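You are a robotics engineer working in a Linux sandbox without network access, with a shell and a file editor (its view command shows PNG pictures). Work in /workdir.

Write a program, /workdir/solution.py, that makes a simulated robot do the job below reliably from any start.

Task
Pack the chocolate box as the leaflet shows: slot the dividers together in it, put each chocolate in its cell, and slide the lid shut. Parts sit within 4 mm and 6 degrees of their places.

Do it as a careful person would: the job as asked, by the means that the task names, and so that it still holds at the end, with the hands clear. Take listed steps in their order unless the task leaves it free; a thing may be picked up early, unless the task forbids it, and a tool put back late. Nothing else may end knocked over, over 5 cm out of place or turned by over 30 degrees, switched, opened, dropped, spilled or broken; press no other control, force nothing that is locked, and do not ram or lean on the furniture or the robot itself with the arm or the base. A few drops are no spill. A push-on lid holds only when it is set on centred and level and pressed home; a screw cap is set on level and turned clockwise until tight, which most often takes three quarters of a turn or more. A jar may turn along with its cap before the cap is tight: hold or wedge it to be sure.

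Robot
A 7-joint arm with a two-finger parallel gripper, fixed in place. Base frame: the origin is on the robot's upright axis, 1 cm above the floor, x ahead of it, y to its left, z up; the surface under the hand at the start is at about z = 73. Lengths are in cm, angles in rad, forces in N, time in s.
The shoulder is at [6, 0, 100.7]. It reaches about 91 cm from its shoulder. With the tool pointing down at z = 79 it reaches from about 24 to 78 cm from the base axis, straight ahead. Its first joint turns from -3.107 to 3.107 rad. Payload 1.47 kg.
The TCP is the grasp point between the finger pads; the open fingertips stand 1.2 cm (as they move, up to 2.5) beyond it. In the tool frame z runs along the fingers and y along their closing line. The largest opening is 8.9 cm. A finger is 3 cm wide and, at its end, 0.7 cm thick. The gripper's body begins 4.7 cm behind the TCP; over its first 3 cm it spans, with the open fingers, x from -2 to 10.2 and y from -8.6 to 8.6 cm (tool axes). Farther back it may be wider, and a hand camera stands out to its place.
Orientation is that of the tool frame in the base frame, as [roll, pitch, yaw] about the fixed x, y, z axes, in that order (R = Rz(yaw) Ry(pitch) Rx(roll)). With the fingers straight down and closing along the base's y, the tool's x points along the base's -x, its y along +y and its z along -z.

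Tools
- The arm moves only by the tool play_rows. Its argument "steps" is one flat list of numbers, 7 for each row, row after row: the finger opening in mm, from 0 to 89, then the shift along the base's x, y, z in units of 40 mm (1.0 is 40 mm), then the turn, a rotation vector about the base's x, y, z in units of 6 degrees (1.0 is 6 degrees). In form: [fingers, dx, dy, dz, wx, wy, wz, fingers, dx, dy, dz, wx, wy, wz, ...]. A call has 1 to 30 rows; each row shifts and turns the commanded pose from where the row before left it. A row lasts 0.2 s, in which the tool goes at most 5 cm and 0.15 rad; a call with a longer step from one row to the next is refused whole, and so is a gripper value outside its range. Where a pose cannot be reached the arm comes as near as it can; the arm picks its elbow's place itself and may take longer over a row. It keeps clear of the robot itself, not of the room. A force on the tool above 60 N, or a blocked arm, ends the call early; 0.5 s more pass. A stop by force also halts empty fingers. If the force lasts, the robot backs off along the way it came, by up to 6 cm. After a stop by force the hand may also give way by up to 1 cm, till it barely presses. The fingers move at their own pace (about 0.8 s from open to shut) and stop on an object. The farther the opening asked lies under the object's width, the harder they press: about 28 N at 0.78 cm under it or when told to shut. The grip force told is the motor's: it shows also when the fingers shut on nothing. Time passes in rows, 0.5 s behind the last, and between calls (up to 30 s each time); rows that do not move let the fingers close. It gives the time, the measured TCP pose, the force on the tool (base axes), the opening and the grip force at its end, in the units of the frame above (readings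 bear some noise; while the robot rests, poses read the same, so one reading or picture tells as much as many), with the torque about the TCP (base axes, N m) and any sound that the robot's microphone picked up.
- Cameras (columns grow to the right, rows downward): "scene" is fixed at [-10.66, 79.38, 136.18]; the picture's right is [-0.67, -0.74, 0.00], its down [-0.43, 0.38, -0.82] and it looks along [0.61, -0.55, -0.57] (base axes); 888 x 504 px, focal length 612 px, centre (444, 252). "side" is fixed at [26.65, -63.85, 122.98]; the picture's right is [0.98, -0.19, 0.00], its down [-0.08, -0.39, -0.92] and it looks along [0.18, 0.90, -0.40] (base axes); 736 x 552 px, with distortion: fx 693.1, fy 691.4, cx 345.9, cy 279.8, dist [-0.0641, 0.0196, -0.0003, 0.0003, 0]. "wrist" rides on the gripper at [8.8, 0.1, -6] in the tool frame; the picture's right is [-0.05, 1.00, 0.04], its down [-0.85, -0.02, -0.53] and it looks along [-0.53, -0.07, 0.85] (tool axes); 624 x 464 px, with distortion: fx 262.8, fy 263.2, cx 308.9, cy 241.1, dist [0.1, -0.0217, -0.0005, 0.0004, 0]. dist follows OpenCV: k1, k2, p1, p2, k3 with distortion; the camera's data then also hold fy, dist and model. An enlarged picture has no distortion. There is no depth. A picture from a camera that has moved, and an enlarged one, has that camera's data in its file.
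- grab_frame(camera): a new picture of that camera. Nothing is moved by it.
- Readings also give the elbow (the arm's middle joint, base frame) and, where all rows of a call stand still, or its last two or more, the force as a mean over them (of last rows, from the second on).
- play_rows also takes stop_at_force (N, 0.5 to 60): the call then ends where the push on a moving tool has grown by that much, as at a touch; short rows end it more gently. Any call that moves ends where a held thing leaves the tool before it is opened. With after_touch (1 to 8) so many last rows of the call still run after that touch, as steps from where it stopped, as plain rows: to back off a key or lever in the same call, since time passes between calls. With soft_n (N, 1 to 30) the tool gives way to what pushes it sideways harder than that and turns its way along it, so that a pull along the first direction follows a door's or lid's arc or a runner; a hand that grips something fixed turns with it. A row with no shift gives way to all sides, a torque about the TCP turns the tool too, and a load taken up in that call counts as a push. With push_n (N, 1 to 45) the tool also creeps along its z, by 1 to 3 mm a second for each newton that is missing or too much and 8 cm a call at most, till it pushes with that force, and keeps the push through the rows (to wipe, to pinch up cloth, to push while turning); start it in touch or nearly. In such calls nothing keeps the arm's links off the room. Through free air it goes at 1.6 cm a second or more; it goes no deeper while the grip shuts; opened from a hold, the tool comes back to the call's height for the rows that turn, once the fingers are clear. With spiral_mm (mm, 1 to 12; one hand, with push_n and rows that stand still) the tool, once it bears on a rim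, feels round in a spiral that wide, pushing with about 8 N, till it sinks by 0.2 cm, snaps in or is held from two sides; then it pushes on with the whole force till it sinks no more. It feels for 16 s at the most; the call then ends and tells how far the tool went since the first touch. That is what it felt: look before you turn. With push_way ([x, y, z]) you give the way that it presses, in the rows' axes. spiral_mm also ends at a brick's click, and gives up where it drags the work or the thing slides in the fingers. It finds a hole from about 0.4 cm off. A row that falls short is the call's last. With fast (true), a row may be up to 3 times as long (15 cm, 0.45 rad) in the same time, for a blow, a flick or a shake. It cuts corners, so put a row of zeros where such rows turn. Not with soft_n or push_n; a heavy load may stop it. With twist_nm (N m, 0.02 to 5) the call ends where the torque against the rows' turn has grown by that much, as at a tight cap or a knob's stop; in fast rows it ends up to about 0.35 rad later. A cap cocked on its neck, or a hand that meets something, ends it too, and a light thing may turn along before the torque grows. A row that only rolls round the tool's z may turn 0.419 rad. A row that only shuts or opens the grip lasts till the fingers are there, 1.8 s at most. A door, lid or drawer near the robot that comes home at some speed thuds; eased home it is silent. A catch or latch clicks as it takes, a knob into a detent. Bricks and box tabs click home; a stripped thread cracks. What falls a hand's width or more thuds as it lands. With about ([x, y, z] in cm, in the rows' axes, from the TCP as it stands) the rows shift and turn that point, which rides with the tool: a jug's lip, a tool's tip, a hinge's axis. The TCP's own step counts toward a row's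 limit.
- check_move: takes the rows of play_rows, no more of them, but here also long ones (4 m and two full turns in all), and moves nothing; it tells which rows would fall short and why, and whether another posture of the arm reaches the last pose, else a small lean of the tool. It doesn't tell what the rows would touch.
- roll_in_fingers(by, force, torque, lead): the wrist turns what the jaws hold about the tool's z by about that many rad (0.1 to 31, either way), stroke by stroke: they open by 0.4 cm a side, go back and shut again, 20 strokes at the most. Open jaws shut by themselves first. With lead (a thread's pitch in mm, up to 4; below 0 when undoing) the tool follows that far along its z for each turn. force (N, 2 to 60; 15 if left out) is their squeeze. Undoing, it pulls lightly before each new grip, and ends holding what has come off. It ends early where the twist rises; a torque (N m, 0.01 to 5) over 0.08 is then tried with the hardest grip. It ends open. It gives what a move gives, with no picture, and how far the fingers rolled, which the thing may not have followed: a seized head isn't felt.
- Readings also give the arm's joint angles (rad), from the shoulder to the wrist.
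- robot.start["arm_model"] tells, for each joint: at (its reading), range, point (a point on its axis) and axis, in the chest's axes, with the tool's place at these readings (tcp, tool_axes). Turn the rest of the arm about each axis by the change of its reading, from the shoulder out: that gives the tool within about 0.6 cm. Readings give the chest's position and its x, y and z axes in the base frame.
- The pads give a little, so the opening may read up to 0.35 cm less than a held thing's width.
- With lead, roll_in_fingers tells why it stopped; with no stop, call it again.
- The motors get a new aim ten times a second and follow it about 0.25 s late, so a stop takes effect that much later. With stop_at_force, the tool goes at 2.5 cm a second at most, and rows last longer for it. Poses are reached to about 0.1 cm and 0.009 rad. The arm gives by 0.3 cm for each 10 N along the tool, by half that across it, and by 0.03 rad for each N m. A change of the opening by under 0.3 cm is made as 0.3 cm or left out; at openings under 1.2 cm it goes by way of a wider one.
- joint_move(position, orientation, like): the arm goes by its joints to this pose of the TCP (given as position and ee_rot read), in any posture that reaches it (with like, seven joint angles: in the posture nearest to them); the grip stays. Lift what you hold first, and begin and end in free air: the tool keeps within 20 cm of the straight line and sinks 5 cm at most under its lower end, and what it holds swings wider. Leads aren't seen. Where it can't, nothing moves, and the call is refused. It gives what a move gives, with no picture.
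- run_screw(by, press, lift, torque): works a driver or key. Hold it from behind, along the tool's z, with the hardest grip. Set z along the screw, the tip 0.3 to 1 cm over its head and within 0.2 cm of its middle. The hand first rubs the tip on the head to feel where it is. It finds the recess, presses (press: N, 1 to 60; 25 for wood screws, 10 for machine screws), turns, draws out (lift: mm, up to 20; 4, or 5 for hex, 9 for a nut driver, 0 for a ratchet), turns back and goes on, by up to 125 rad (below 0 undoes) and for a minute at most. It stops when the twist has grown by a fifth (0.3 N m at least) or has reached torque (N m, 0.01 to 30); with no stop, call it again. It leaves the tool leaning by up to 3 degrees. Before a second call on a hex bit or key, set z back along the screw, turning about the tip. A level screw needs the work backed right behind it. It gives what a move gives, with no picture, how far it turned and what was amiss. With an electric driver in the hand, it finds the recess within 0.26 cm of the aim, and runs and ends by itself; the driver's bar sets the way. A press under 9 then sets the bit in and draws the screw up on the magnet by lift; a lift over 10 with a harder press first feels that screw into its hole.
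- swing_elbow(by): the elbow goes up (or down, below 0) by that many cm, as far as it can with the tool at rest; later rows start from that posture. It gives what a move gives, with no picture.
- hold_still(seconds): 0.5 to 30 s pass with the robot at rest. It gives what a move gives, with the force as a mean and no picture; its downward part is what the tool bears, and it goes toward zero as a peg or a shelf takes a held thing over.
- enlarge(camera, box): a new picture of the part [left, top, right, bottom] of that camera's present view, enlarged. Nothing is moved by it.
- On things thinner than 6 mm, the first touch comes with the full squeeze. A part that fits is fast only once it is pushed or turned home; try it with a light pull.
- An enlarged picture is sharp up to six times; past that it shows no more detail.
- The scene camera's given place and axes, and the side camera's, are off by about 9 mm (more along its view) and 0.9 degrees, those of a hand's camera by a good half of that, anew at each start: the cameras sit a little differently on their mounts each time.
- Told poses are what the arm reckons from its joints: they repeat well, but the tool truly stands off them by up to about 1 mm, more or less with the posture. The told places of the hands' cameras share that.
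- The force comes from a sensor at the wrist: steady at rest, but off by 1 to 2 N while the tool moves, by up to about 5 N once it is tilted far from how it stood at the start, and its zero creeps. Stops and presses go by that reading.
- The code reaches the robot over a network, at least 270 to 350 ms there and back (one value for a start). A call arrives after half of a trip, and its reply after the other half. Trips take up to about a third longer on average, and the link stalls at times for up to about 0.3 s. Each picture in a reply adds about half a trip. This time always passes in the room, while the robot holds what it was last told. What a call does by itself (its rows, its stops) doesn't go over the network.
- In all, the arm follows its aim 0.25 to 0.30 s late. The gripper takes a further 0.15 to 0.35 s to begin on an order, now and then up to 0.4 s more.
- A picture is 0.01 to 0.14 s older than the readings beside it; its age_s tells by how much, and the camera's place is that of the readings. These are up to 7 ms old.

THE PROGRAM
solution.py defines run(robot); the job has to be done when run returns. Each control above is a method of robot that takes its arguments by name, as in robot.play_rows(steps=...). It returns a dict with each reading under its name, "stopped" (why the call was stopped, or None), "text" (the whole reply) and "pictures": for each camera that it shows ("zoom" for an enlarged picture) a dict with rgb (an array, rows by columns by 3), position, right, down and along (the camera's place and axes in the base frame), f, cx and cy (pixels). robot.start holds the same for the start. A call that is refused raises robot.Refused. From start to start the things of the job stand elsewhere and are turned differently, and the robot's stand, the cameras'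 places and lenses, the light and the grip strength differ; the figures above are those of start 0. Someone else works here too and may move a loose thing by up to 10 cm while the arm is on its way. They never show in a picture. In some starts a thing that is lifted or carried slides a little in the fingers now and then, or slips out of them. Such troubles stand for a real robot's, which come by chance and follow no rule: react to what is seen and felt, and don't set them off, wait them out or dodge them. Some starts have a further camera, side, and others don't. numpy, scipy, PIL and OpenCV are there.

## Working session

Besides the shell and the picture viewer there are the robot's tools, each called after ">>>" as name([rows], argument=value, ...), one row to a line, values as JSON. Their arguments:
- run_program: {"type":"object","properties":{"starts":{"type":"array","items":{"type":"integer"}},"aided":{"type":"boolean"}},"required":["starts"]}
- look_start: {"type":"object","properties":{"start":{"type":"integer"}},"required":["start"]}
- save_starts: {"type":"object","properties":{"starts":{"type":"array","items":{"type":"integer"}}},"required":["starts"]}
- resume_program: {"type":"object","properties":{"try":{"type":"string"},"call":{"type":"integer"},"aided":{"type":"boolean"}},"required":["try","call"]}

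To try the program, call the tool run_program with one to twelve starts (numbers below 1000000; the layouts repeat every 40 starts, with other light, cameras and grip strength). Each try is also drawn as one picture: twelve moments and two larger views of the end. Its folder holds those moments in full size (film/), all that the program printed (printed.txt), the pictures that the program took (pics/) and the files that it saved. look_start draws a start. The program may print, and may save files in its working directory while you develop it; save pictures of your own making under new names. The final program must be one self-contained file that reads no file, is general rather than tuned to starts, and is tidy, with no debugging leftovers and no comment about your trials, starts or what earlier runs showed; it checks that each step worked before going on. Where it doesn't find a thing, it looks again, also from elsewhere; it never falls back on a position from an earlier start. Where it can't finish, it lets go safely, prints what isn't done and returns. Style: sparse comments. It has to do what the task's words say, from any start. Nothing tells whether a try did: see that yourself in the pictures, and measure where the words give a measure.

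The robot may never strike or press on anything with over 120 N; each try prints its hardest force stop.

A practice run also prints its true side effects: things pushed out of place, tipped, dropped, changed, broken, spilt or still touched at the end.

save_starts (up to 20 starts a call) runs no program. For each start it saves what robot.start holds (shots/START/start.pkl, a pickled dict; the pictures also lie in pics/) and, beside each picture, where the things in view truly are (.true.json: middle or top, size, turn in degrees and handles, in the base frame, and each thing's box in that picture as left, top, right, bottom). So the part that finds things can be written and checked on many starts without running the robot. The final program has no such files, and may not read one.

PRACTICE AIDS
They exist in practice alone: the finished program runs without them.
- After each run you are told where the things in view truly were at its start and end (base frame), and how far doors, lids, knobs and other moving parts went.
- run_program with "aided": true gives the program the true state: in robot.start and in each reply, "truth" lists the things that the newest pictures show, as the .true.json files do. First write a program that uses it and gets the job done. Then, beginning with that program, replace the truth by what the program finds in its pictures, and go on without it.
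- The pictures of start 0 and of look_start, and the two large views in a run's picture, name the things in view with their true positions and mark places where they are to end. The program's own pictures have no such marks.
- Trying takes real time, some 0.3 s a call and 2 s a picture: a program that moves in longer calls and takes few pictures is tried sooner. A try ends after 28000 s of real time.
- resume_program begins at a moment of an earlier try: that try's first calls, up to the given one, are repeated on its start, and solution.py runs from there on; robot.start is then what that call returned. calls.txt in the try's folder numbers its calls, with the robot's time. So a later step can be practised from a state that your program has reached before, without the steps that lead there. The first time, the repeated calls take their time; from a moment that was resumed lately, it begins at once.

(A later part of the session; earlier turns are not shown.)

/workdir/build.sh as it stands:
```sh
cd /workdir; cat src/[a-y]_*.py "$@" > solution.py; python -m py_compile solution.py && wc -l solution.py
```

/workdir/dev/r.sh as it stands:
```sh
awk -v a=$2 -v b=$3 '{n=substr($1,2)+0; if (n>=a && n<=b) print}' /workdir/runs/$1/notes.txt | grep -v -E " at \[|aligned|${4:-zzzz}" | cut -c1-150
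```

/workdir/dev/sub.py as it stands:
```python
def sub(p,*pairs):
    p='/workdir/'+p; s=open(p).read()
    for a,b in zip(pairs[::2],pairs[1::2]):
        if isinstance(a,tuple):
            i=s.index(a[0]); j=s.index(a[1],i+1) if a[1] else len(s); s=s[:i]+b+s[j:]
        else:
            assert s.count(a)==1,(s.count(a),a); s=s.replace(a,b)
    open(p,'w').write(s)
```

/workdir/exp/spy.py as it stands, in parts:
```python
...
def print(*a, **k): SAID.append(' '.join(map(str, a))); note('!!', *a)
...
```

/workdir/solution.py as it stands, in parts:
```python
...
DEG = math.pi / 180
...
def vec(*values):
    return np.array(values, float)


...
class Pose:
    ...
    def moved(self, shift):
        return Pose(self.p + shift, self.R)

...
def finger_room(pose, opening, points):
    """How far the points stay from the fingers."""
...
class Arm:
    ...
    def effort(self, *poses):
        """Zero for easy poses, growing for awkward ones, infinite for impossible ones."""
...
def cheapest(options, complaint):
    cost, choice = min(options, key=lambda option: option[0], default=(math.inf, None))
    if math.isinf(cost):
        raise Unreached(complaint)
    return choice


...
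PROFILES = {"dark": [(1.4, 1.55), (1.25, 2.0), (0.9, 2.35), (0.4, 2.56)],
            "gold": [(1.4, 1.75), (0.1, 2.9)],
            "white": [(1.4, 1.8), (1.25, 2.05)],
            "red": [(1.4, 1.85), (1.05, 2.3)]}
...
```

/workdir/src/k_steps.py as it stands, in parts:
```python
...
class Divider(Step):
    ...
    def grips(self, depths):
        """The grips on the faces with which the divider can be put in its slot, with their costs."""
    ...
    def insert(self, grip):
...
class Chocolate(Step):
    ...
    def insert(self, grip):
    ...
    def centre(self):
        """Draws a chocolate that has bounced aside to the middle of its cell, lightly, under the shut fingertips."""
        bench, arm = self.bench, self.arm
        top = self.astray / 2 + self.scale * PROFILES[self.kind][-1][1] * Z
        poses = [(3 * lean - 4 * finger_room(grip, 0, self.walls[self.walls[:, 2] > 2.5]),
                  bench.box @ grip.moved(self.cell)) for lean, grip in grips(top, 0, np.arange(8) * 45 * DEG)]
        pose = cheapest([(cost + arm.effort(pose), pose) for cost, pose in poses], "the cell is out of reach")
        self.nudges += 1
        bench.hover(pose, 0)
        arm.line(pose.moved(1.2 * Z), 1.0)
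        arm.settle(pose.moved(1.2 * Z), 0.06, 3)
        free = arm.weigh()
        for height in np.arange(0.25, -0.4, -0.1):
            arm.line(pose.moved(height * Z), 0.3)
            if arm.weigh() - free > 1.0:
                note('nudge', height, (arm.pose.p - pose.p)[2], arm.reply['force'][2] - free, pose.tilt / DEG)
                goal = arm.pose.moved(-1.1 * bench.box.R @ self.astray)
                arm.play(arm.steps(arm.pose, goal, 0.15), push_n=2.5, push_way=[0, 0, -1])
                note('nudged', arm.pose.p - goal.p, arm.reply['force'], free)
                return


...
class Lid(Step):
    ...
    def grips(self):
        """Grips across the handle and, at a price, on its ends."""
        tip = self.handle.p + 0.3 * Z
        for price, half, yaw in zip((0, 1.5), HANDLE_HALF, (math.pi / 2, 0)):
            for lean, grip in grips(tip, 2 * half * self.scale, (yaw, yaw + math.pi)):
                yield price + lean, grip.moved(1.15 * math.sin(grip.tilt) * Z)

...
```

```bash
cd /workdir && for r in 061_start77 062_start67; do grep -E "Chocolate|drop|nudge|!!" runs/$r/notes.txt | tr -d '[]' | awk '$2=="drop"{printf "\nfall %s",$(NF-1)} $2=="Chocolate"{printf " | %s %s %s",$4,$7,$8} $2=="nudge"{printf " n %s %sN",$4,$5} $2=="nudged"{printf " %.1fN",$8-$9} $2=="!!"{print}'; done
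```

```text
fall 1.38 | (red) -0.68 0.03 n -0.019 1.90N 2.3N | (red) 0.004 0.07
fall 1.38 | (white) -0.38 0.34 n 0.02 1.70N 2.5N | (white) 0.10 -0.10
fall 1.38 | (gold) 0.51 0.20 n -0.07 2.40N 2.2N | (gold) 0.17 0.07
fall 1.62 | (dark) 0.54 -0.15 n -0.004 1.30N 2.5N | (dark) 0.52 -0.14 n 0.002 1.80N 2.9N | (dark) 0.53 -0.12 n -0.014 1.80N 2.4N | (dark) 0.54 -0.12 n -0.002 1.30N 2.5N | (dark) 0.45 -0.07 n -0.011 1.30N 2.8N | (dark) 0.43 -0.07 n -0.004 2.10N 2.8N | (dark) 0.40 -0.05
fall 1.54 | (gold) -0.001 0.68 n -0.07 2.60N 3.4N | (gold) 0.06 0.54 n -0.004 1.50N 2.7N | (gold) 0.07 0.37 n -0.08 3.20N 2.4N | (gold) 0.06 0.33
fall 1.58 | (dark) -0.22 -0.47 n 0.09 1.20N 2.5N | (dark) -0.13 -0.32 n 0.002 2.60N 2.9N | (dark) -0.05 -0.19#389 !! Chocolate 7 (red): the part slipped out of the fingers.
 | (red) 0.47 -0.35 | (red) 0.26 -0.27
fall 1.26 | (red) 0.45 -0.03 n -0.02 1.70N 2.7N | (red) 0.03 0.06
fall 1.58 | (white) 0.44 -0.16 n 0.03 1.90N 2.5N | (white) 0.001 0.000#503 !! done

fall 1.38 | (red) -0.47 0.26 n -0.013 1.40N 2.2N | (red) 0.10 -0.02
fall 1.26 | (white) -0.58 0.22 n 0.03 2.70N 2.9N | (white) 0.13 -0.05
fall 1.46 | (gold) 0.49 0.08 n 0.03 1.50N 2.6N | (gold) 0.11 0.002
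fall 2.10 | (dark) 0.40 0.31 n 0.011 1.40N 2.3N | (dark) 0.019 -0.10
fall 1.50 | (gold) -0.50 0.15 n -0.02 2.20N 2.5N | (gold) 0.17 -0.06
fall 1.70 | (dark) -0.35 0.34 n 0.014 2.20N 3.0N | (dark) -0.08 0.10
fall 1.30 | (red) -0.75 0.11 n -0.03 1.50N 2.2N | (red) 0.25 -0.003
fall 1.90 | (white) 0.60 -0.34 n 0.03 2.40N 3.0N | (white) -0.05 0.001#295 !! done
```

```bash
cd /workdir && python - <<'E'
import sys; sys.path.insert(0,'dev')
from sub import sub
sub('src/k_steps.py',
('''        top = self.astray / 2''','''        pose = cheapest([(cost + arm.effort(pose), pose)'''),
'''        stroke = -self.astray * min(1.1 + 0.4 * self.nudges, 2)
        top = self.scale * PROFILES[self.kind][-1][1] * Z - stroke / 2
        passed = self.walls[self.walls[:, 2] > 2.5] - vec(0, 1)[:, None, None] * stroke
        poses = [(3 * lean - 4 * finger_room(grip, 0, passed).min(), bench.box @ grip.moved(self.cell))
                 for lean, grip in grips(top, 0, np.arange(8) * 45 * DEG)]
''',
'moved(-1.1 * bench.box.R @ self.astray)','moved(bench.box.R @ stroke)')
E
python final.py; cp solution.py dev/final_v2.py; bash build.sh exp/spy.py
```

```text
used once: []
2367 lines
2473 solution.py
```

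>>> run_program(starts=[66,74,80,81,82,83,84,85,86,87,88,89], aided=true)

```text
start 66: the program ran to its end; ended at 862 s after 434 calls; force stops 0; side effects: none; picture: runs/063_start66/film.png
truly, at the start (base frame, cm): chocolate box middle [28.6, 59.7, 76.9], turned 109.0 degrees; long divider middle [3.3, 78.0, 76.5], turned 57.0 degrees; short divider middle [7.7, 75.8, 76.5], turned -121.0 degrees; short divider middle [9.9, 71.8, 76.5], turned -128.0 degrees; short divider middle [12.8, 70.3, 76.5], turned -122.0 degrees; dark chocolate truffle middle [41.4, 40.8, 76.5], turned -4.0 degrees; gold foil praline middle [44.3, 45.7, 76.7], turned 170.0 degrees; white chocolate praline middle [43.6, 35.7, 76.3], turned 44.0 degrees; red foil praline middle [52.8, 28.8, 76.4], turned -169.0 degrees; white chocolate praline middle [51.2, 40.1, 76.3], turned 32.0 degrees; red foil praline middle [58.6, 32.0, 76.4], turned 46.0 degrees; dark chocolate truffle middle [48.9, 32.0, 76.5], turned -28.0 degrees; gold foil praline middle [55.5, 36.4, 76.7], turned 106.0 degrees; sliding lid middle [62.1, 52.9, 76.8], turned -55.0 degrees; divider block middle [7.9, 75.0, 75.3], turned -33.0 degrees
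truly, at the end (base frame, cm): chocolate box middle [29.7, 59.5, 76.9], turned 169.0 degrees; long divider middle [29.7, 59.5, 76.5], turned -11.0 degrees; short divider middle [34.1, 58.7, 76.5], turned -101.0 degrees; short divider middle [29.7, 59.6, 76.5], turned -101.0 degrees; short divider middle [25.4, 60.4, 76.5], turned -101.0 degrees; dark chocolate truffle middle [35.7, 56.0, 76.4], turned 78.0 degrees; gold foil praline middle [31.4, 56.8, 76.5], turned -156.0 degrees; white chocolate praline middle [27.0, 57.8, 76.1], turned 81.0 degrees; red foil praline middle [32.4, 61.4, 76.2], turned -121.0 degrees; white chocolate praline middle [36.7, 60.5, 76.1], turned 24.0 degrees; red foil praline middle [22.8, 58.5, 76.2], turned 49.0 degrees; dark chocolate truffle middle [27.9, 62.2, 76.4], turned 45.0 degrees; gold foil praline middle [23.5, 63.0, 76.5], turned -171.0 degrees; sliding lid middle [29.3, 59.6, 79.2], turned 169.0 degrees; divider block middle [7.9, 75.0, 75.3], turned -33.0 degrees; chocolate box leaflet middle [44.4, 85.6, 88.8], turned -33.0 degrees
1 troubles; The box is packed and its lid is shut.

start 74: the program ran to its end; ended at 1992 s after 866 calls; force stops 0; side effects: none; picture: runs/063_start74/film.png
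truly, at the start (base frame, cm): chocolate box middle [49.5, 31.5, 77.0], turned -158.0 degrees; long divider middle [23.2, 53.9, 76.6], turned 81.0 degrees; short divider middle [28.2, 53.0, 76.6], turned -99.0 degrees; short divider middle [31.7, 52.4, 76.6], turned -99.0 degrees; short divider middle [35.2, 51.8, 76.6], turned -99.0 degrees; dark chocolate truffle middle [57.0, -1.0, 76.6], turned 94.0 degrees; gold foil praline middle [45.7, 7.1, 76.7], turned 37.0 degrees; white chocolate praline middle [49.5, 3.7, 76.4], turned 130.0 degrees; red foil praline middle [57.3, -6.1, 76.5], turned -69.0 degrees; white chocolate praline middle [56.0, 6.7, 76.4], turned -48.0 degrees; red foil praline middle [62.1, -6.3, 76.5], turned -4.0 degrees; dark chocolate truffle middle [53.3, 12.0, 76.6], turned 159.0 degrees; gold foil praline middle [53.0, -1.3, 76.7], turned -140.0 degrees; sliding lid middle [62.8, 15.6, 76.9], turned 118.0 degrees; divider block middle [29.9, 52.7, 75.5], turned -9.0 degrees
truly, at the end (base frame, cm): chocolate box middle [50.4, 31.6, 77.0], turned -178.0 degrees; long divider middle [50.4, 31.6, 76.5], turned 2.0 degrees; short divider middle [46.1, 31.5, 76.5], turned -88.0 degrees; short divider middle [54.8, 31.8, 76.5], turned 92.0 degrees; short divider middle [50.4, 31.7, 76.5], turned -88.0 degrees; dark chocolate truffle middle [48.3, 33.7, 76.4], turned -172.0 degrees; gold foil praline middle [43.9, 33.6, 76.6], turned -20.0 degrees; white chocolate praline middle [48.4, 29.2, 76.2], turned 44.0 degrees; red foil praline middle [52.6, 33.8, 76.3], turned -166.0 degrees; white chocolate praline middle [56.9, 34.1, 76.2], turned -21.0 degrees; red foil praline middle [44.1, 29.2, 76.3], turned 52.0 degrees; dark chocolate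 truffle middle [56.7, 29.7, 76.4], turned -79.0 degrees; gold foil praline middle [52.6, 29.4, 76.6], turned 123.0 degrees; sliding lid middle [50.1, 31.6, 79.2], turned -178.0 degrees; lid rest middle [61.6, 17.4, 75.4], turned -76.0 degrees; chocolate platter middle [54.4, 1.5, 75.1], turned -57.0 degrees
4 troubles; The box is packed and its lid is shut.

start 80: the program ran to its end; ended at 940 s after 486 calls; force stops 0; side effects: none; picture: runs/063_start80/film.png
truly, at the start (base frame, cm): chocolate box middle [47.6, 33.3, 75.4], turned 92.0 degrees; long divider middle [27.9, 48.8, 75.0], turned 26.0 degrees; short divider middle [27.7, 46.5, 75.0], turned -147.0 degrees; short divider middle [29.8, 43.3, 75.0], turned -147.0 degrees; short divider middle [31.8, 40.1, 75.0], turned -147.0 degrees; dark chocolate truffle middle [46.1, 3.8, 74.9], turned 101.0 degrees; gold foil praline middle [49.3, 0.5, 75.1], turned -51.0 degrees; white chocolate praline middle [52.4, -5.0, 74.7], turned -31.0 degrees; red foil praline middle [52.6, 4.4, 74.8], turned 17.0 degrees; white chocolate praline middle [57.8, -9.4, 74.7], turned 179.0 degrees; red foil praline middle [62.0, -6.0, 74.8], turned -158.0 degrees; dark chocolate truffle middle [50.7, 8.0, 74.9], turned -112.0 degrees; gold foil praline middle [59.4, -2.1, 75.1], turned -102.0 degrees; sliding lid middle [69.9, 14.8, 75.0], turned 11.0 degrees; chocolate platter middle [54.8, -0.5, 73.3], turned -51.0 degrees; lid rest middle [70.8, 13.5, 73.7], turned -75.0 degrees
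truly, at the end (base frame, cm): chocolate box middle [49.0, 31.2, 75.4], turned 122.0 degrees; long divider middle [49.0, 31.3, 74.9], turned 122.0 degrees; short divider middle [51.4, 27.3, 74.9], turned -148.0 degrees; short divider middle [46.6, 35.2, 74.9], turned -148.0 degrees; short divider middle [49.0, 31.2, 74.9], turned -148.0 degrees; dark chocolate truffle middle [50.7, 24.1, 74.8], turned -171.0 degrees; gold foil praline middle [48.2, 28.0, 75.0], turned -4.0 degrees; white chocolate praline middle [54.6, 26.6, 74.6], turned -49.0 degrees; red foil praline middle [52.3, 30.5, 74.7], turned 47.0 degrees; white chocolate praline middle [45.9, 31.9, 74.6], turned -141.0 degrees; red foil praline middle [43.4, 35.8, 74.7], turned -166.0 degrees; dark chocolate truffle middle [49.8, 34.4, 74.8], turned -40.0 degrees; gold foil praline middle [47.4, 38.4, 75.0], turned 37.0 degrees; sliding lid middle [48.8, 31.5, 77.7], turned 122.0 degrees; divider block middle [28.8, 44.8, 73.8], turned -57.0 degrees; chocolate box leaflet middle [65.7, 56.0, 85.3], turned -68.0 degrees
1 troubles; The box is packed and its lid is shut.

start 81: the program ran to its end; ended at 857 s after 443 calls; force stops 0; side effects: none; picture: runs/063_start81/film.png
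truly, at the start (base frame, cm): chocolate box middle [50.6, 44.2, 75.8], turned 20.0 degrees; long divider middle [23.2, 67.3, 75.4], turned 39.0 degrees; short divider middle [25.6, 62.1, 75.4], turned -157.0 degrees; short divider middle [27.5, 57.3, 75.4], turned -152.0 degrees; short divider middle [27.3, 53.5, 75.4], turned -161.0 degrees; dark chocolate truffle middle [65.3, 13.4, 75.3], turned 28.0 degrees; gold foil praline middle [61.7, 18.6, 75.5], turned 67.0 degrees; white chocolate praline middle [58.3, 10.8, 75.1], turned -162.0 degrees; red foil praline middle [56.9, 14.7, 75.2], turned 118.0 degrees; white chocolate praline middle [66.4, 9.1, 75.1], turned 108.0 degrees; red foil praline middle [56.8, 23.7, 75.2], turned -135.0 degrees; dark chocolate truffle middle [60.9, 4.6, 75.3], turned 105.0 degrees; gold foil praline middle [53.7, 17.7, 75.5], turned 60.0 degrees; sliding lid middle [73.5, 23.6, 75.7], turned 110.0 degrees; chocolate platter middle [60.0, 13.9, 73.8], turned -51.0 degrees
truly, at the end (base frame, cm): chocolate box middle [49.4, 45.9, 75.8], turned -51.0 degrees; long divider middle [49.4, 45.9, 75.3], turned -51.0 degrees; short divider middle [46.6, 49.4, 75.3], turned -142.0 degrees; short divider middle [49.4, 45.9, 75.3], turned -141.0 degrees; short divider middle [52.2, 42.4, 75.3], turned -141.0 degrees; dark chocolate truffle middle [47.0, 52.6, 75.2], turned 89.0 degrees; gold foil praline middle [49.8, 49.1, 75.4], turned 87.0 degrees; white chocolate praline middle [43.6, 49.7, 75.0], turned 167.0 degrees; red foil praline middle [46.3, 46.2, 75.1], turned -157.0 degrees; white chocolate praline middle [52.6, 45.6, 75.0], turned -179.0 degrees; red foil praline middle [55.2, 42.3, 75.1], turned -175.0 degrees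; dark chocolate truffle middle [49.0, 42.7, 75.2], turned 164.0 degrees; gold foil praline middle [51.8, 39.5, 75.4], turned 40.0 degrees; sliding lid middle [49.6, 45.6, 78.0], turned -51.0 degrees; chocolate platter middle [60.0, 13.9, 73.8], turned -51.0 degrees; lid rest middle [74.4, 26.4, 74.1], turned -58.0 degrees
0 troubles; The box is packed and its lid is shut.

start 82: the program ran to its end; ended at 802 s after 426 calls; force stops 0; side effects: none; picture: runs/063_start82/film.png
truly, at the start (base frame, cm): chocolate box middle [44.4, 42.0, 75.5], turned 24.0 degrees; long divider middle [35.5, 71.4, 75.1], turned 4.0 degrees; short divider middle [40.0, 64.3, 75.1], turned -174.0 degrees; short divider middle [38.9, 62.2, 75.1], turned -178.0 degrees; short divider middle [37.3, 56.6, 75.1], turned 179.0 degrees; dark chocolate truffle middle [52.8, 17.5, 75.0], turned -60.0 degrees; gold foil praline middle [63.6, 9.4, 75.1], turned -9.0 degrees; white chocolate praline middle [56.9, 22.1, 74.8], turned 16.0 degrees; red foil praline middle [68.8, 6.2, 74.8], turned -126.0 degrees; white chocolate praline middle [61.8, 21.5, 74.8], turned -133.0 degrees; red foil praline middle [69.2, 12.5, 74.8], turned -173.0 degrees; dark chocolate truffle middle [57.8, 16.2, 75.0], turned -103.0 degrees; gold foil praline middle [67.1, 17.9, 75.1], turned 147.0 degrees; sliding lid middle [76.9, 33.6, 74.9], turned -50.0 degrees
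truly, at the end (base frame, cm): chocolate box middle [43.8, 42.8, 75.5], turned -36.0 degrees; long divider middle [43.8, 42.8, 75.0], turned -36.0 degrees; short divider middle [40.2, 45.4, 75.0], turned -126.0 degrees; short divider middle [43.8, 42.7, 75.0], turned -126.0 degrees; short divider middle [47.4, 40.1, 75.0], turned 53.0 degrees; dark chocolate truffle middle [39.8, 48.6, 74.9], turned 30.0 degrees; gold foil praline middle [47.8, 36.9, 75.1], turned 71.0 degrees; white chocolate praline middle [37.2, 44.9, 74.7], turned -3.0 degrees; red foil praline middle [40.7, 42.2, 74.8], turned -72.0 degrees; white chocolate praline middle [47.1, 43.3, 74.7], turned -88.0 degrees; red foil praline middle [50.5, 40.6, 74.8], turned -176.0 degrees; dark chocolate truffle middle [44.2, 39.6, 74.9], turned -59.0 degrees; gold foil praline middle [43.4, 45.9, 75.1], turned -172.0 degrees; sliding lid middle [44.1, 42.5, 77.8], turned -36.0 degrees; chocolate platter middle [62.4, 16.0, 73.4], turned -35.0 degrees; lid rest middle [71.7, 31.1, 73.7], turned -84.0 degrees
0 troubles; The box is packed and its lid is shut.

start 83: the program ran to its end; ended at 1010 s after 493 calls; force stops 0; side effects: none; picture: runs/063_start83/film.png
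truly, at the start (base frame, cm): chocolate box middle [36.4, 55.0, 75.2], turned -125.0 degrees; long divider middle [15.1, 70.7, 74.4], turned 34.0 degrees; short divider middle [21.4, 68.9, 74.9], turned -143.0 degrees; short divider middle [24.3, 65.2, 74.9], turned -144.0 degrees; short divider middle [24.6, 62.6, 74.9], turned -142.0 degrees; dark chocolate truffle middle [43.0, 29.0, 74.9], turned 148.0 degrees; gold foil praline middle [35.2, 34.5, 75.0], turned 59.0 degrees; white chocolate praline middle [39.7, 32.1, 74.6], turned 180.0 degrees; red foil praline middle [48.1, 23.2, 74.7], turned -14.0 degrees; white chocolate praline middle [49.0, 32.2, 74.6], turned -116.0 degrees; red foil praline middle [52.2, 28.8, 74.7], turned 100.0 degrees; dark chocolate truffle middle [45.3, 35.6, 74.9], turned -49.0 degrees; gold foil praline middle [38.7, 38.1, 75.0], turned -15.0 degrees; sliding lid middle [64.6, 35.3, 75.0], turned -37.0 degrees; chocolate platter middle [44.4, 30.8, 73.3], turned -45.0 degrees; divider block middle [23.3, 66.6, 73.7], turned -54.0 degrees
truly, at the end (base frame, cm): chocolate box middle [36.9, 56.0, 75.2], turned -126.0 degrees; long divider middle [36.9, 56.0, 74.8], turned 54.0 degrees; short divider middle [34.4, 52.5, 74.8], turned 144.0 degrees; short divider middle [39.5, 59.5, 74.8], turned -36.0 degrees; short divider middle [36.9, 56.0, 74.8], turned 144.0 degrees; dark chocolate truffle middle [34.0, 55.6, 74.7], turned 127.0 degrees; gold foil praline middle [31.5, 52.1, 74.9], turned 8.0 degrees; white chocolate praline middle [39.0, 62.6, 74.5], turned -125.0 degrees; red foil praline middle [34.8, 49.5, 74.6], turned 57.0 degrees; white chocolate praline middle [37.6, 53.0, 74.5], turned -139.0 degrees;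 red foil praline middle [36.4, 59.0, 74.6], turned 36.0 degrees; dark chocolate truffle middle [42.6, 60.0, 74.7], turned -85.0 degrees; gold foil praline middle [39.9, 56.4, 74.9], turned -97.0 degrees; sliding lid middle [36.7, 55.7, 77.5], turned -126.0 degrees; chocolate platter middle [44.4, 30.8, 73.3], turned -45.0 degrees; divider block middle [23.3, 66.5, 73.7], turned -53.0 degrees
1 troubles; The box is packed and its lid is shut.

start 84: the program ran to its end; ended at 876 s after 496 calls; force stops 0; side effects: none; picture: runs/063_start84/film.png
truly, at the start (base frame, cm): chocolate box middle [39.6, 49.0, 75.5], turned 54.0 degrees; long divider middle [7.6, 60.8, 75.1], turned 40.0 degrees; short divider middle [10.3, 57.9, 75.1], turned -145.0 degrees; short divider middle [11.2, 54.7, 75.1], turned -145.0 degrees; short divider middle [13.6, 53.2, 75.1], turned 37.0 degrees; dark chocolate truffle middle [41.0, 29.4, 75.0], turned -73.0 degrees; gold foil praline middle [47.9, 34.2, 75.2], turned 20.0 degrees; white chocolate praline middle [45.2, 25.8, 74.8], turned -52.0 degrees; red foil praline middle [53.9, 16.3, 74.9], turned -115.0 degrees; white chocolate praline middle [59.9, 22.5, 74.8], turned 52.0 degrees; red foil praline middle [51.1, 31.7, 74.9], turned 104.0 degrees; dark chocolate truffle middle [50.7, 22.0, 75.0], turned 138.0 degrees; gold foil praline middle [55.5, 23.0, 75.2], turned 146.0 degrees; sliding lid middle [65.0, 33.2, 75.1], turned 34.0 degrees; chocolate platter middle [50.9, 25.1, 73.4], turned -45.0 degrees
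truly, at the end (base frame, cm): chocolate box middle [37.6, 50.5, 75.5], turned -36.0 degrees; long divider middle [37.7, 50.5, 75.0], turned -36.0 degrees; short divider middle [33.9, 53.2, 75.0], turned -126.0 degrees; short divider middle [41.4, 47.9, 75.0], turned -126.0 degrees; short divider middle [37.7, 50.5, 75.0], turned 54.0 degrees; dark chocolate truffle middle [38.2, 47.3, 74.9], turned -54.0 degrees; gold foil praline middle [41.8, 44.6, 75.1], turned 21.0 degrees; white chocolate praline middle [40.9, 51.1, 74.7], turned -17.0 degrees; red foil praline middle [44.7, 48.5, 74.8], turned -127.0 degrees; white chocolate praline middle [30.7, 52.6, 74.7], turned 37.0 degrees; red foil praline middle [34.5, 50.0, 74.8], turned 123.0 degrees; dark chocolate truffle middle [33.5, 56.4, 74.9], turned -153.0 degrees; gold foil praline middle [37.2, 53.8, 75.1], turned -169.0 degrees; sliding lid middle [38.0, 50.4, 77.8], turned -36.0 degrees; chocolate platter middle [50.9, 25.1, 73.4], turned -45.0 degrees; lid rest middle [64.2, 35.8, 73.8], turned -30.0 degrees
0 troubles; The box is packed and its lid is shut.

start 85: the program ran to its end; ended at 868 s after 445 calls; force stops 0; side effects: none; picture: runs/063_start85/film.png
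truly, at the start (base frame, cm): chocolate box middle [25.0, 50.2, 76.4], turned 126.0 degrees; long divider middle [5.9, 72.4, 75.4], turned 55.0 degrees; short divider middle [13.6, 70.2, 76.0], turned -118.0 degrees; short divider middle [15.9, 69.1, 76.0], turned -118.0 degrees; short divider middle [17.9, 68.2, 76.0], turned -121.0 degrees; dark chocolate truffle middle [47.9, 9.5, 75.9], turned -1.0 degrees; gold foil praline middle [45.5, 21.9, 76.1], turned 88.0 degrees; white chocolate praline middle [39.7, 15.4, 75.7], turned -105.0 degrees; red foil praline middle [36.6, 18.2, 75.8], turned 4.0 degrees; white chocolate praline middle [44.4, 14.4, 75.7], turned -101.0 degrees; red foil praline middle [52.7, 14.2, 75.8], turned 20.0 degrees; dark chocolate truffle middle [38.7, 27.0, 75.9], turned -174.0 degrees; gold foil praline middle [49.1, 16.9, 76.1], turned 95.0 degrees; sliding lid middle [52.4, 36.6, 76.2], turned -48.0 degrees; chocolate platter middle [44.8, 17.2, 74.4], turned -37.0 degrees; lid rest middle [55.6, 41.2, 74.6], turned -97.0 degrees
truly, at the end (base frame, cm): chocolate box middle [26.1, 49.8, 76.4], turned 146.0 degrees; long divider middle [26.0, 49.8, 75.9], turned 146.0 degrees; short divider middle [22.3, 52.3, 75.9], turned -124.0 degrees; short divider middle [29.8, 47.3, 75.9], turned -124.0 degrees; short divider middle [26.0, 49.9, 75.9], turned -124.0 degrees; dark chocolate truffle middle [30.4, 44.1, 75.8], turned 86.0 degrees; gold foil praline middle [26.6, 46.6, 76.0], turned 116.0 degrees; white chocolate praline middle [32.8, 48.1, 75.6], turned 116.0 degrees; red foil praline middle [29.2, 50.6, 75.7], turned 75.0 degrees; white chocolate praline middle [22.8, 49.1, 75.6], turned -52.0 degrees; red foil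 praline middle [19.1, 51.6, 75.7], turned 12.0 degrees; dark chocolate truffle middle [25.5, 53.0, 75.8], turned -158.0 degrees; gold foil praline middle [21.9, 55.4, 76.0], turned -177.0 degrees; sliding lid middle [25.8, 50.1, 78.7], turned 146.0 degrees; divider block middle [14.2, 70.0, 74.8], turned -28.0 degrees; chocolate box leaflet middle [40.6, 74.5, 88.3], turned -34.0 degrees
1 troubles; The box is packed and its lid is shut.

start 86: the program ran to its end; ended at 992 s after 526 calls; force stops 0; side effects: none; picture: runs/063_start86/film.png
truly, at the start (base frame, cm): chocolate box middle [55.8, 27.8, 77.3], turned -60.0 degrees; long divider middle [45.0, 59.7, 77.0], turned 24.0 degrees; short divider middle [43.4, 57.0, 77.0], turned -152.0 degrees; short divider middle [45.2, 53.7, 77.0], turned -152.0 degrees; short divider middle [46.9, 50.4, 77.0], turned -152.0 degrees; dark chocolate truffle middle [64.3, 9.9, 76.9], turned 101.0 degrees; gold foil praline middle [70.6, 6.5, 77.0], turned 114.0 degrees; white chocolate praline middle [71.7, 12.7, 76.6], turned -16.0 degrees; red foil praline middle [67.6, -6.8, 76.7], turned -136.0 degrees; white chocolate praline middle [66.3, 5.1, 76.6], turned 100.0 degrees; red foil praline middle [74.1, -2.5, 76.7], turned -87.0 degrees; dark chocolate truffle middle [65.7, 0.8, 76.9], turned -53.0 degrees; gold foil praline middle [73.3, 2.6, 77.0], turned -45.0 degrees; sliding lid middle [85.0, 13.0, 77.3], turned 96.0 degrees; chocolate platter middle [69.4, 3.6, 75.3], turned -77.0 degrees
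truly, at the end (base frame, cm): chocolate box middle [55.5, 30.0, 77.3], turned -56.0 degrees; long divider middle [55.6, 30.0, 76.9], turned -56.0 degrees; short divider middle [53.0, 33.8, 76.9], turned -146.0 degrees; short divider middle [58.1, 26.3, 76.9], turned -146.0 degrees; short divider middle [55.5, 30.0, 76.9], turned -146.0 degrees; dark chocolate truffle middle [53.7, 36.9, 76.8], turned 160.0 degrees; gold foil praline middle [56.4, 33.2, 76.9], turned 149.0 degrees; white chocolate praline middle [58.9, 29.3, 76.5], turned -11.0 degrees; red foil praline middle [61.3, 25.7, 76.6], turned -154.0 degrees; white chocolate praline middle [50.0, 34.3, 76.5], turned 97.0 degrees; red foil praline middle [52.5, 30.5, 76.6], turned -51.0 degrees; dark chocolate truffle middle [54.9, 27.0, 76.8], turned -67.0 degrees; gold foil praline middle [57.3, 23.0, 76.9], turned -131.0 degrees; sliding lid middle [55.7, 29.7, 79.6], turned -56.0 degrees; chocolate platter middle [69.2, 3.6, 75.3], turned -77.0 degrees; lid rest middle [78.6, 10.8, 75.6], turned -77.0 degrees
4 troubles; The box is packed and its lid is shut.

start 87: the program ran to its end; ended at 822 s after 423 calls; force stops 0; side effects: none; picture: runs/063_start87/film.png
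truly, at the start (base frame, cm): chocolate box middle [33.1, 52.5, 75.2], turned -150.0 degrees; long divider middle [11.3, 72.4, 74.9], turned 38.0 degrees; short divider middle [12.9, 70.4, 74.9], turned -135.0 degrees; short divider middle [13.8, 68.1, 74.9], turned -137.0 degrees; short divider middle [14.1, 65.2, 74.9], turned -135.0 degrees; dark chocolate truffle middle [56.4, 26.3, 74.8], turned 144.0 degrees; gold foil praline middle [53.2, 22.1, 75.0], turned -108.0 degrees; white chocolate praline middle [55.9, 17.9, 74.6], turned 63.0 degrees; red foil praline middle [60.3, 17.2, 74.7], turned -81.0 degrees; white chocolate praline middle [47.7, 31.8, 74.6], turned 146.0 degrees; red foil praline middle [58.8, 23.2, 74.7], turned -118.0 degrees; dark chocolate truffle middle [52.8, 34.1, 74.8], turned 47.0 degrees; gold foil praline middle [63.9, 19.4, 75.0], turned -66.0 degrees; sliding lid middle [70.0, 41.0, 74.9], turned -40.0 degrees; chocolate platter middle [57.0, 24.3, 73.3], turned -53.0 degrees
truly, at the end (base frame, cm): chocolate box middle [34.9, 53.5, 75.2], turned -151.0 degrees; long divider middle [34.9, 53.5, 74.8], turned 29.0 degrees; short divider middle [38.6, 55.5, 74.8], turned -61.0 degrees; short divider middle [34.9, 53.5, 74.8], turned 119.0 degrees; short divider middle [31.1, 51.4, 74.8], turned -61.0 degrees; dark chocolate truffle middle [41.5, 54.6, 74.7], turned -96.0 degrees; gold foil praline middle [28.5, 52.4, 74.9], turned 43.0 degrees; white chocolate praline middle [39.5, 58.6, 74.5], turned 119.0 degrees; red foil praline middle [35.7, 56.4, 74.6], turned -161.0 degrees; white chocolate praline middle [34.1, 50.5, 74.5], turned 49.0 degrees; red foil praline middle [30.3, 48.6, 74.6], turned -39.0 degrees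; dark chocolate truffle middle [31.9, 54.3, 74.7], turned 135.0 degrees; gold foil praline middle [37.8, 52.6, 74.9], turned -136.0 degrees; sliding lid middle [34.6, 53.3, 77.4], turned -151.0 degrees; divider block middle [12.6, 69.4, 73.8], turned -47.0 degrees; chocolate platter middle [57.0, 24.3, 73.3], turned -53.0 degrees
0 troubles; The box is packed and its lid is shut.

start 88: the program ran to its end; ended at 973 s after 522 calls; force stops 0; side effects: none; picture: runs/063_start88/film.png
truly, at the start (base frame, cm): chocolate box middle [24.9, 54.3, 76.7], turned 21.0 degrees; long divider middle [-2.5, 70.1, 76.3], turned 47.0 degrees; short divider middle [-1.5, 68.2, 76.3], turned -136.0 degrees; short divider middle [0.1, 66.4, 76.3], turned -136.0 degrees; short divider middle [4.3, 61.2, 76.3], turned -133.0 degrees; dark chocolate truffle middle [37.3, 29.9, 76.2], turned 104.0 degrees; gold foil praline middle [49.4, 23.8, 76.4], turned -28.0 degrees; white chocolate praline middle [41.5, 26.5, 76.0], turned 149.0 degrees; red foil praline middle [54.4, 19.2, 76.1], turned -111.0 degrees; white chocolate praline middle [56.6, 22.8, 76.0], turned -174.0 degrees; red foil praline middle [46.5, 30.8, 76.1], turned 107.0 degrees; dark chocolate truffle middle [42.2, 36.8, 76.2], turned 8.0 degrees; gold foil praline middle [53.4, 26.9, 76.4], turned 84.0 degrees; sliding lid middle [59.6, 47.0, 76.5], turned -75.0 degrees; chocolate platter middle [47.7, 27.4, 74.7], turned -38.0 degrees
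truly, at the end (base frame, cm): chocolate box middle [23.5, 55.6, 76.7], turned -20.0 degrees; long divider middle [23.5, 55.6, 76.2], turned -20.0 degrees; short divider middle [19.4, 57.1, 76.2], turned -110.0 degrees; short divider middle [27.7, 54.1, 76.2], turned -110.0 degrees; short divider middle [23.5, 55.6, 76.2], turned -110.0 degrees; dark chocolate truffle middle [24.8, 52.7, 76.1], turned 130.0 degrees; gold foil praline middle [29.0, 51.3, 76.3], turned 56.0 degrees; white chocolate praline middle [16.6, 55.7, 75.9], turned 143.0 degrees; red foil praline middle [30.5, 55.5, 76.0], turned -101.0 degrees; white chocolate praline middle [26.4, 57.0, 75.9], turned -136.0 degrees; red foil praline middle [20.7, 54.0, 76.0], turned 144.0 degrees; dark chocolate truffle middle [18.1, 60.0, 76.1], turned 80.0 degrees; gold foil praline middle [22.3, 58.4, 76.3], turned 124.0 degrees; sliding lid middle [23.8, 55.5, 78.9], turned -20.0 degrees; chocolate box leaflet middle [32.8, 76.9, 87.9], turned -31.0 degrees; lid rest middle [55.6, 48.2, 75.0], turned -52.0 degrees
3 troubles; The box is packed and its lid is shut.

start 89: the program ran to its end; ended at 827 s after 419 calls; force stops 0; side effects: none; picture: runs/063_start89/film.png
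truly, at the start (base frame, cm): chocolate box middle [47.3, 37.6, 76.7], turned 104.0 degrees; long divider middle [32.9, 59.5, 76.3], turned 13.0 degrees; short divider middle [31.8, 54.9, 76.3], turned -170.0 degrees; short divider middle [32.6, 53.1, 76.3], turned -170.0 degrees; short divider middle [33.2, 49.4, 76.3], turned 10.0 degrees; dark chocolate truffle middle [48.8, 18.4, 76.3], turned 91.0 degrees; gold foil praline middle [54.1, 5.6, 76.4], turned -83.0 degrees; white chocolate praline middle [51.8, 10.8, 76.0], turned -139.0 degrees; red foil praline middle [58.2, 4.9, 76.1], turned -157.0 degrees; white chocolate praline middle [58.4, 16.4, 76.0], turned 48.0 degrees; red foil praline middle [62.4, 3.3, 76.1], turned 91.0 degrees; dark chocolate truffle middle [54.4, 19.3, 76.3], turned -85.0 degrees; gold foil praline middle [61.5, 10.7, 76.4], turned 112.0 degrees; sliding lid middle [66.7, 32.8, 76.6], turned -85.0 degrees; divider block middle [32.2, 55.0, 75.1], turned -80.0 degrees; chocolate platter middle [56.1, 11.0, 74.7], turned -64.0 degrees
truly, at the end (base frame, cm): chocolate box middle [48.5, 36.5, 76.7], turned 125.0 degrees; long divider middle [48.4, 36.5, 76.2], turned 125.0 degrees; short divider middle [51.0, 32.8, 76.2], turned -145.0 degrees; short divider middle [48.5, 36.5, 76.2], turned -145.0 degrees; short divider middle [45.8, 40.3, 76.2], turned 35.0 degrees; dark chocolate truffle middle [50.6, 29.5, 76.1], turned 144.0 degrees; gold foil praline middle [46.4, 43.4, 76.3], turned 0.0 degrees; white chocolate praline middle [45.2, 37.1, 75.9], turned -115.0 degrees; red foil praline middle [51.6, 36.0, 76.0], turned -120.0 degrees; white chocolate praline middle [54.2, 32.3, 75.9], turned 29.0 degrees; red foil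 praline middle [42.6, 40.8, 76.0], turned 81.0 degrees; dark chocolate truffle middle [49.1, 39.8, 76.1], turned -48.0 degrees; gold foil praline middle [47.8, 33.4, 76.3], turned 134.0 degrees; sliding lid middle [48.3, 36.9, 79.0], turned 125.0 degrees; divider block middle [32.2, 55.0, 75.1], turned -80.0 degrees; lid rest middle [68.9, 32.1, 75.0], turned -54.0 degrees
0 troubles; The box is packed and its lid is shut.
```

```bash
cd /workdir/dev && export OMP_NUM_THREADS=1 OPENBLAS_NUM_THREADS=1; python judge.py 063; grep -E "shown|nudge " ../runs/063*/notes.txt | cut -c9-
```

```text
063_start66 OK  div 0.11/0 choc 0.17/0 lid 0.10/0
     #52 !! The long divider: the part slipped out of the fingers.
     #362 dragged [-8.71 -8.25 -0.000] [1.50 1.20 3.70] None
063_start74 OK  div 0.13/0 choc 0.28/0 lid 0.03/0
     #441 !! Chocolate 6 (dark): no dark chocolate is to be seen.
     #559 !! Chocolate 6 (dark): no dark chocolate is to be seen.
     #652 !! Chocolate 6 (dark): no dark chocolate is to be seen.
     #744 !! Chocolate 6 (dark): no dark chocolate is to be seen.
063_start80 OK  div 0.13/0 choc 0.13/0 lid 0.07/0
     #238 !! Chocolate 3 (gold): the chocolate is not seen where it was.
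     #422 !! lid blocked 0.03 -0.07 False
063_start81 OK  div 0.09/1 choc 0.22/0 lid 0.10/0
063_start82 OK  div 0.12/1 choc 0.21/0 lid 0.12/0
     #347 !! unwind [3.06 -1.31 -1.54 1.84 -1.45 1.59 1.69]
063_start83 OK  div 0.06/1 choc 0.25/0 lid 0.08/0
     #394 !! unwind [3.06 -0.18 -0.84 1.81 -0.18 1.07 0.12]
     #407 !! Chocolate 8 (white): no white chocolate is to be seen.
063_start84 OK  div 0.14/0 choc 0.20/0 lid 0.17/0
     #331 !! unwind [3.06 -1.31 -1.58 1.72 -1.31 1.52 1.38]
     #393 !! lid blocked 0.03 -0.07 False
063_start85 OK  div 0.15/0 choc 0.26/0 lid 0.13/0
     #340 !! Chocolate 8 (white): the part slipped out of the fingers.
063_start86 OK  div 0.11/0 choc 0.25/0 lid 0.05/0
     #89 blocked [0.09 0.004 3.84] [0.50 0.10 3.20]
     #158 !! Short divider 3: the part slipped out of the fingers.
     #173 !! Short divider 3: the part slipped out of the fingers.
     #284 !! Chocolate 3 (gold): the chocolate is not seen where it was.
     #430 dragged [-11.84 -1.95 -0.000] [0.80 -0.20 3.00] None
063_start87 OK  div 0.10/0 choc 0.33/0 lid 0.06/0
063_start88 OK  div 0.10/0 choc 0.22/0 lid 0.09/0
     #86 !! Short divider 1: the part slipped out of the fingers.
     #102 !! Short divider 1: the part slipped out of the fingers.
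     #439 !! lid blocked 0.03 0.04 False
     #442 !! The lid: the part slipped out of the fingers.
063_start89 OK  div 0.13/0 choc 0.16/0 lid 0.14/0
063_start66/notes.txt:#76 shown 0.13 0.58
063_start74/notes.txt:#90 shown 0.27 0.60
063_start74/notes.txt:#126 shown 0.23 0.57
063_start74/notes.txt:#171 shown 0.19 0.60
063_start83/notes.txt:#43 shown 0.38 0.55
063_start86/notes.txt:#46 shown 0.45 0.66
063_start87/notes.txt:#43 shown 0.40 0.56
063_start88/notes.txt:#278 nudge -0.15 -0.10 2.60 0.000
```

```bash
cd /workdir/dev && bash r.sh 063_start74 300 445 'box [01]' | uniq -f1 -c | head -30; bash r.sh 063_start74 744 770 'box [01]'; echo; bash r.sh 063_start83 330 425 'box [01]'| uniq -f1 -c;  cat > t_touch.py <<'E'
import glob,sys
for f in sorted(sum([glob.glob('/workdir/runs/%s*/notes.txt'%p) for p in sys.argv[1:]],[])):
    tips=[];last=None;g=''
    for l in open(f):
        w=l.replace('[',' ').replace(']',' ').split()
        if len(w)<3: continue
        if w[1:3]==['lid','grip']: g=w[3]+'/'+w[4][:4]
        if w[1]=='tip' and w[2]!='error': tips.append(w[2]+':'+w[3][:4])
        elif w[1]=='tip': last=tips[-3:]+[w[3]]; tips=[]
        elif w[1]=='slid' and last: last+=['slid',w[2],w[3]]
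        elif w[1]=='shoved' and last: print(f.split('/')[3],w[0],g,*last,'->',w[3],w[4]); last=None
E
python t_touch.py 063
```

```text
      1 #302 Chocolate 5 (gold) 1.00 True [0.03 0.03 0.000]
      1 #307 sweets 3
      1 #309 hover 1.00 [-0.016 -0.005 0.000] 0.000
      1 #311 took 2.44 2.61 6.20 [0.04 -0.02 -0.005]
      1 #319 drop [-0.017 -0.06 0.04] None 6.40 0.30 1.62 -0.06
      1 #323 Chocolate 6 (dark) 0.96 False [-0.03 0.05 0.000]
      1 #327 sweets 2
      1 #331 tumbled [[white 2.00 0.07] [white 77.00 0.05] [white 164.00 0.04] [gold 91.00 0.03]]
      1 #335 sweets 2
      1 #339 tumbled [[white 2.00 0.06] [white 92.00 0.04] [gold 73.00 0.018]]
      1 #339 tumbled [[dark 77.00 0.45] [white 81.00 0.44] [dark 131.00 0.35] [dark 97.00 0.29] [dark 127.00 0.23] [white 78.00 0.20] [gold 126.00 0.17] [whit
      1 #344 sweets 0
      1 #348 tumbled [[gold 128.00 0.17] [gold 129.00 0.10]]
      1 #348 tumbled [[dark 2.00 0.63] [white 164.00 0.57] [gold 76.00 0.43] [white 96.00 0.33] [white 78.00 0.25] [white 164.00 0.23] [gold 125.00 0.23] [whi
      1 #353 sweets 1
      1 #357 tumbled [[white 79.00 0.11] [white 95.00 0.07] [white 79.00 0.06] [gold 115.00 0.05] [gold 97.00 0.05] [gold 2.00 0.020]]
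      1 #357 tumbled [[dark 2.00 0.74] [dark 2.00 0.68] [gold 130.00 0.19] [gold 129.00 0.19]]
      1 #363 tumbled [[gold 128.00 0.19]]
      1 #363 tumbled [[dark 80.00 0.52] [dark 131.00 0.26] [white 100.00 0.26] [white 98.00 0.25] [white 89.00 0.20] [dark 77.00 0.17] [gold 74.00 0.16]]
      1 #367 sweets 0
      1 #372 tumbled [[dark 99.00 0.23] [gold 127.00 0.09]]
      1 #372 tumbled [[white 94.00 0.44] [dark 96.00 0.36] [white 79.00 0.30] [white 76.00 0.22] [white 80.00 0.20] [white 78.00 0.18]]
      1 #381 tumbled [[white 80.00 0.45] [dark 97.00 0.33] [white 76.00 0.31] [dark 78.00 0.29] [gold 126.00 0.21] [dark 78.00 0.17] [white 95.00 0.17] [gold 
      1 #385 sweets 0
      1 #389 tumbled [[white 77.00 0.13] [white 93.00 0.10] [gold 94.00 0.07] [gold 129.00 0.06] [gold 127.00 0.04]]
      1 #389 tumbled [[dark 77.00 0.44] [white 74.00 0.38] [white 93.00 0.24] [white 99.00 0.16] [white 77.00 0.14]]
      1 #394 sweets 2
      1 #398 tumbled [[white 2.00 0.67] [white 73.00 0.14] [white 2.00 0.07] [white 2.00 0.06] [gold 93.00 0.05] [gold 79.00 0.03] [gold 78.00 0.03]]
      1 #398 tumbled [[dark 128.00 0.34] [dark 94.00 0.23] [gold 128.00 0.19] [dark 131.00 0.18] [dark 132.00 0.18]]
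      1 #405 tumbled [[white 97.00 0.27] [dark 129.00 0.26] [gold 129.00 0.18] [white 92.00 0.16] [gold 80.00 0.15]]
#744 tumbled [[dark 102.00 0.22] [gold 127.00 0.09]]
#744 !! Chocolate 6 (dark): no dark chocolate is to be seen.
#747 Chocolate 6 (dark) 0.93 True [0.010 0.06 0.000]
#752 sweets 2
#755 hover 1.00 [-0.06 -0.003 0.000] 0.000
#757 took 2.39 2.61 5.80 [-0.005 -0.09 0.10]
#765 drop [0.08 -0.09 -0.06] None 5.70 1.10 1.26 0.013
#769 Chocolate 7 (red) 1.00 True [-0.013 0.13 0.000]

      1 #332 tumbled [[dark 129.00 0.07]]
      1 #336 sweets 0
      1 #340 tumbled []
      1 #340 tumbled [[dark 93.00 0.52] [dark 97.00 0.38] [dark 77.00 0.34] [dark 130.00 0.28] [dark 126.00 0.26] [white 92.00 0.23] [gold 127.00 0.19]]
      1 #345 sweets 0
      1 #350 tumbled [[dark 80.00 0.15] [gold 89.00 0.07] [gold 128.00 0.06]]
      1 #350 tumbled [[dark 96.00 0.78] [white 165.00 0.77] [gold 2.00 0.71] [gold 126.00 0.28] [white 94.00 0.23] [white 78.00 0.21] [white 93.00 0.19]]
      1 #355 sweets 0
      1 #359 tumbled []
      1 #359 tumbled [[gold 2.00 0.88] [dark 2.00 0.87] [dark 2.00 0.87] [red 2.00 0.82] [gold 2.00 0.70] [red 2.00 0.67] [white 91.00 0.30] [dark 97.00 0.23]
      1 #366 tumbled [[white 86.00 0.19]]
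      1 #366 tumbled [[white 82.00 0.21] [white 85.00 0.21] [white 89.00 0.21] [white 95.00 0.21] [white 77.00 0.18]]
      1 #366 tumbled [[dark 130.00 0.47] [white 79.00 0.36] [white 89.00 0.28] [white 89.00 0.28] [white 75.00 0.25]]
      1 #370 sweets 0
      1 #374 tumbled [[white 93.00 0.12] [dark 129.00 0.12] [dark 97.00 0.12] [gold 129.00 0.07] [gold 93.00 0.06] [gold 96.00 0.06] [gold 129.00 0.05]]
      1 #382 tumbled [[dark 96.00 0.32] [dark 77.00 0.26] [dark 76.00 0.25] [dark 77.00 0.25] [dark 130.00 0.23] [dark 130.00 0.21]]
      1 #382 tumbled [[white 90.00 0.30] [white 91.00 0.19]]
      1 #382 tumbled [[white 73.00 0.30] [dark 76.00 0.24] [white 164.00 0.20] [dark 128.00 0.19] [dark 131.00 0.18]]
      1 #389 tumbled [[white 93.00 0.26] [white 90.00 0.25] [dark 79.00 0.24] [white 2.00 0.22] [dark 98.00 0.22] [dark 131.00 0.18]]
      1 #389 tumbled [[white 78.00 0.31]]
      1 #389 tumbled [[dark 101.00 0.27] [dark 76.00 0.25] [dark 96.00 0.16]]
      1 #394 !! unwind [3.06 -0.18 -0.84 1.81 -0.18 1.07 0.12]
      2 #396 joints [2.55 -0.26 -0.42 2.48 -0.21 0.52 0.15]
      1 #398 tumbled [[white 101.00 0.35] [white 82.00 0.31] [white 77.00 0.30] [white 91.00 0.28] [white 82.00 0.22]]
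      1 #403 sweets 0
      1 #407 tumbled [[white 2.00 0.13] [dark 81.00 0.12] [dark 130.00 0.11] [gold 95.00 0.06] [gold 127.00 0.06] [gold 129.00 0.05] [gold 131.00 0.04] [gold 
      1 #407 tumbled [[dark 131.00 0.31] [dark 77.00 0.26] [dark 101.00 0.24] [dark 80.00 0.23] [dark 80.00 0.23] [white 90.00 0.23] [dark 2.00 0.22] [white 7
      1 #407 tumbled []
      1 #407 !! Chocolate 8 (white): no white chocolate is to be seen.
      1 #409 Chocolate 8 (white) 1.00 True [-0.12 0.02 -0.000]
      1 #413 lid 0.76
      1 #413 lid grip 1.13 10.00 0 4.32
      1 #415 hover 0.61
      1 #419 took 1.32 1.13 27.70 [-0.05 -0.02 0.20]
063_start66 #409 4.80/0.00 0.41:0.00 0.14:1.30 0.20 slid -0.017 -0.015 -> -0.003 -0.001
063_start74 #838 1.12/0.00 0.27:0.20 0.08:0.30 0.03:1.40 0.09 slid 0.02 0.012 -> -0.011 0.000
063_start80 #422 1.19/0.00 0.28:0.10 0.19:0.60 -0.18:1.00 -0.14 slid 0.000 -0.05 -> -1.37 -0.02
063_start80 #460 1.19/0.00 0.32:-0.2 0.19:0.40 0.007:1.10 0.06 slid 0.06 0.018 -> 0.004 -0.08
063_start81 #414 4.80/3.00 0.26:0.00 0.09:0.00 0.006:0.90 0.05 slid 0.09 0.07 -> -0.05 -0.008
063_start82 #398 1.16/20.0 0.31:-0.1 0.19:0.30 0.09:2.60 0.21 slid -0.07 -0.06 -> 0.014 0.004
063_start83 #460 1.13/10.0 0.27:0.10 0.11:-0.4 -0.007:1.00 0.04 slid -0.03 -0.019 -> 0.006 -0.004
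063_start84 #393 1.19/0.00 0.23:-0.4 0.19:-0.5 -0.019:0.90 0.02 slid 0.07 0.07 -> -1.37 0.004
063_start84 #467 1.19/0.00 0.32:0.20 0.06:-0.1 -0.006:1.10 0.04 slid 0.04 0.04 -> 0.019 -0.007
063_start85 #419 1.17/0.00 0.35:0.00 0.16:0.10 0.13:2.80 0.18 slid 0.06 0.05 -> -0.04 -0.06
063_start86 #495 1.18/5.00 0.37:0.40 0.005:0.80 0.04 slid 0.05 0.08 -> -0.06 0.03
063_start87 #392 1.11/20.0 0.35:0.00 0.09:0.00 0.06:1.30 0.11 slid 0.019 0.007 -> -0.46 0.010
063_start88 #439 1.15/0.00 0.19:-0.1 0.16:0.20 0.06:1.40 0.13 slid -0.03 -0.02 -> -1.26 -0.002
063_start88 #493 1.15/0.00 0.21:0.30 0.23:0.10 0.03:0.90 0.07 slid -0.008 -0.015 -> 0.018 -0.013
063_start89 #389 1.18/0.00 0.28:-0.2 0.17:-0.1 0.04:2.10 0.13 slid 0.09 0.05 -> -0.22 -0.05
```

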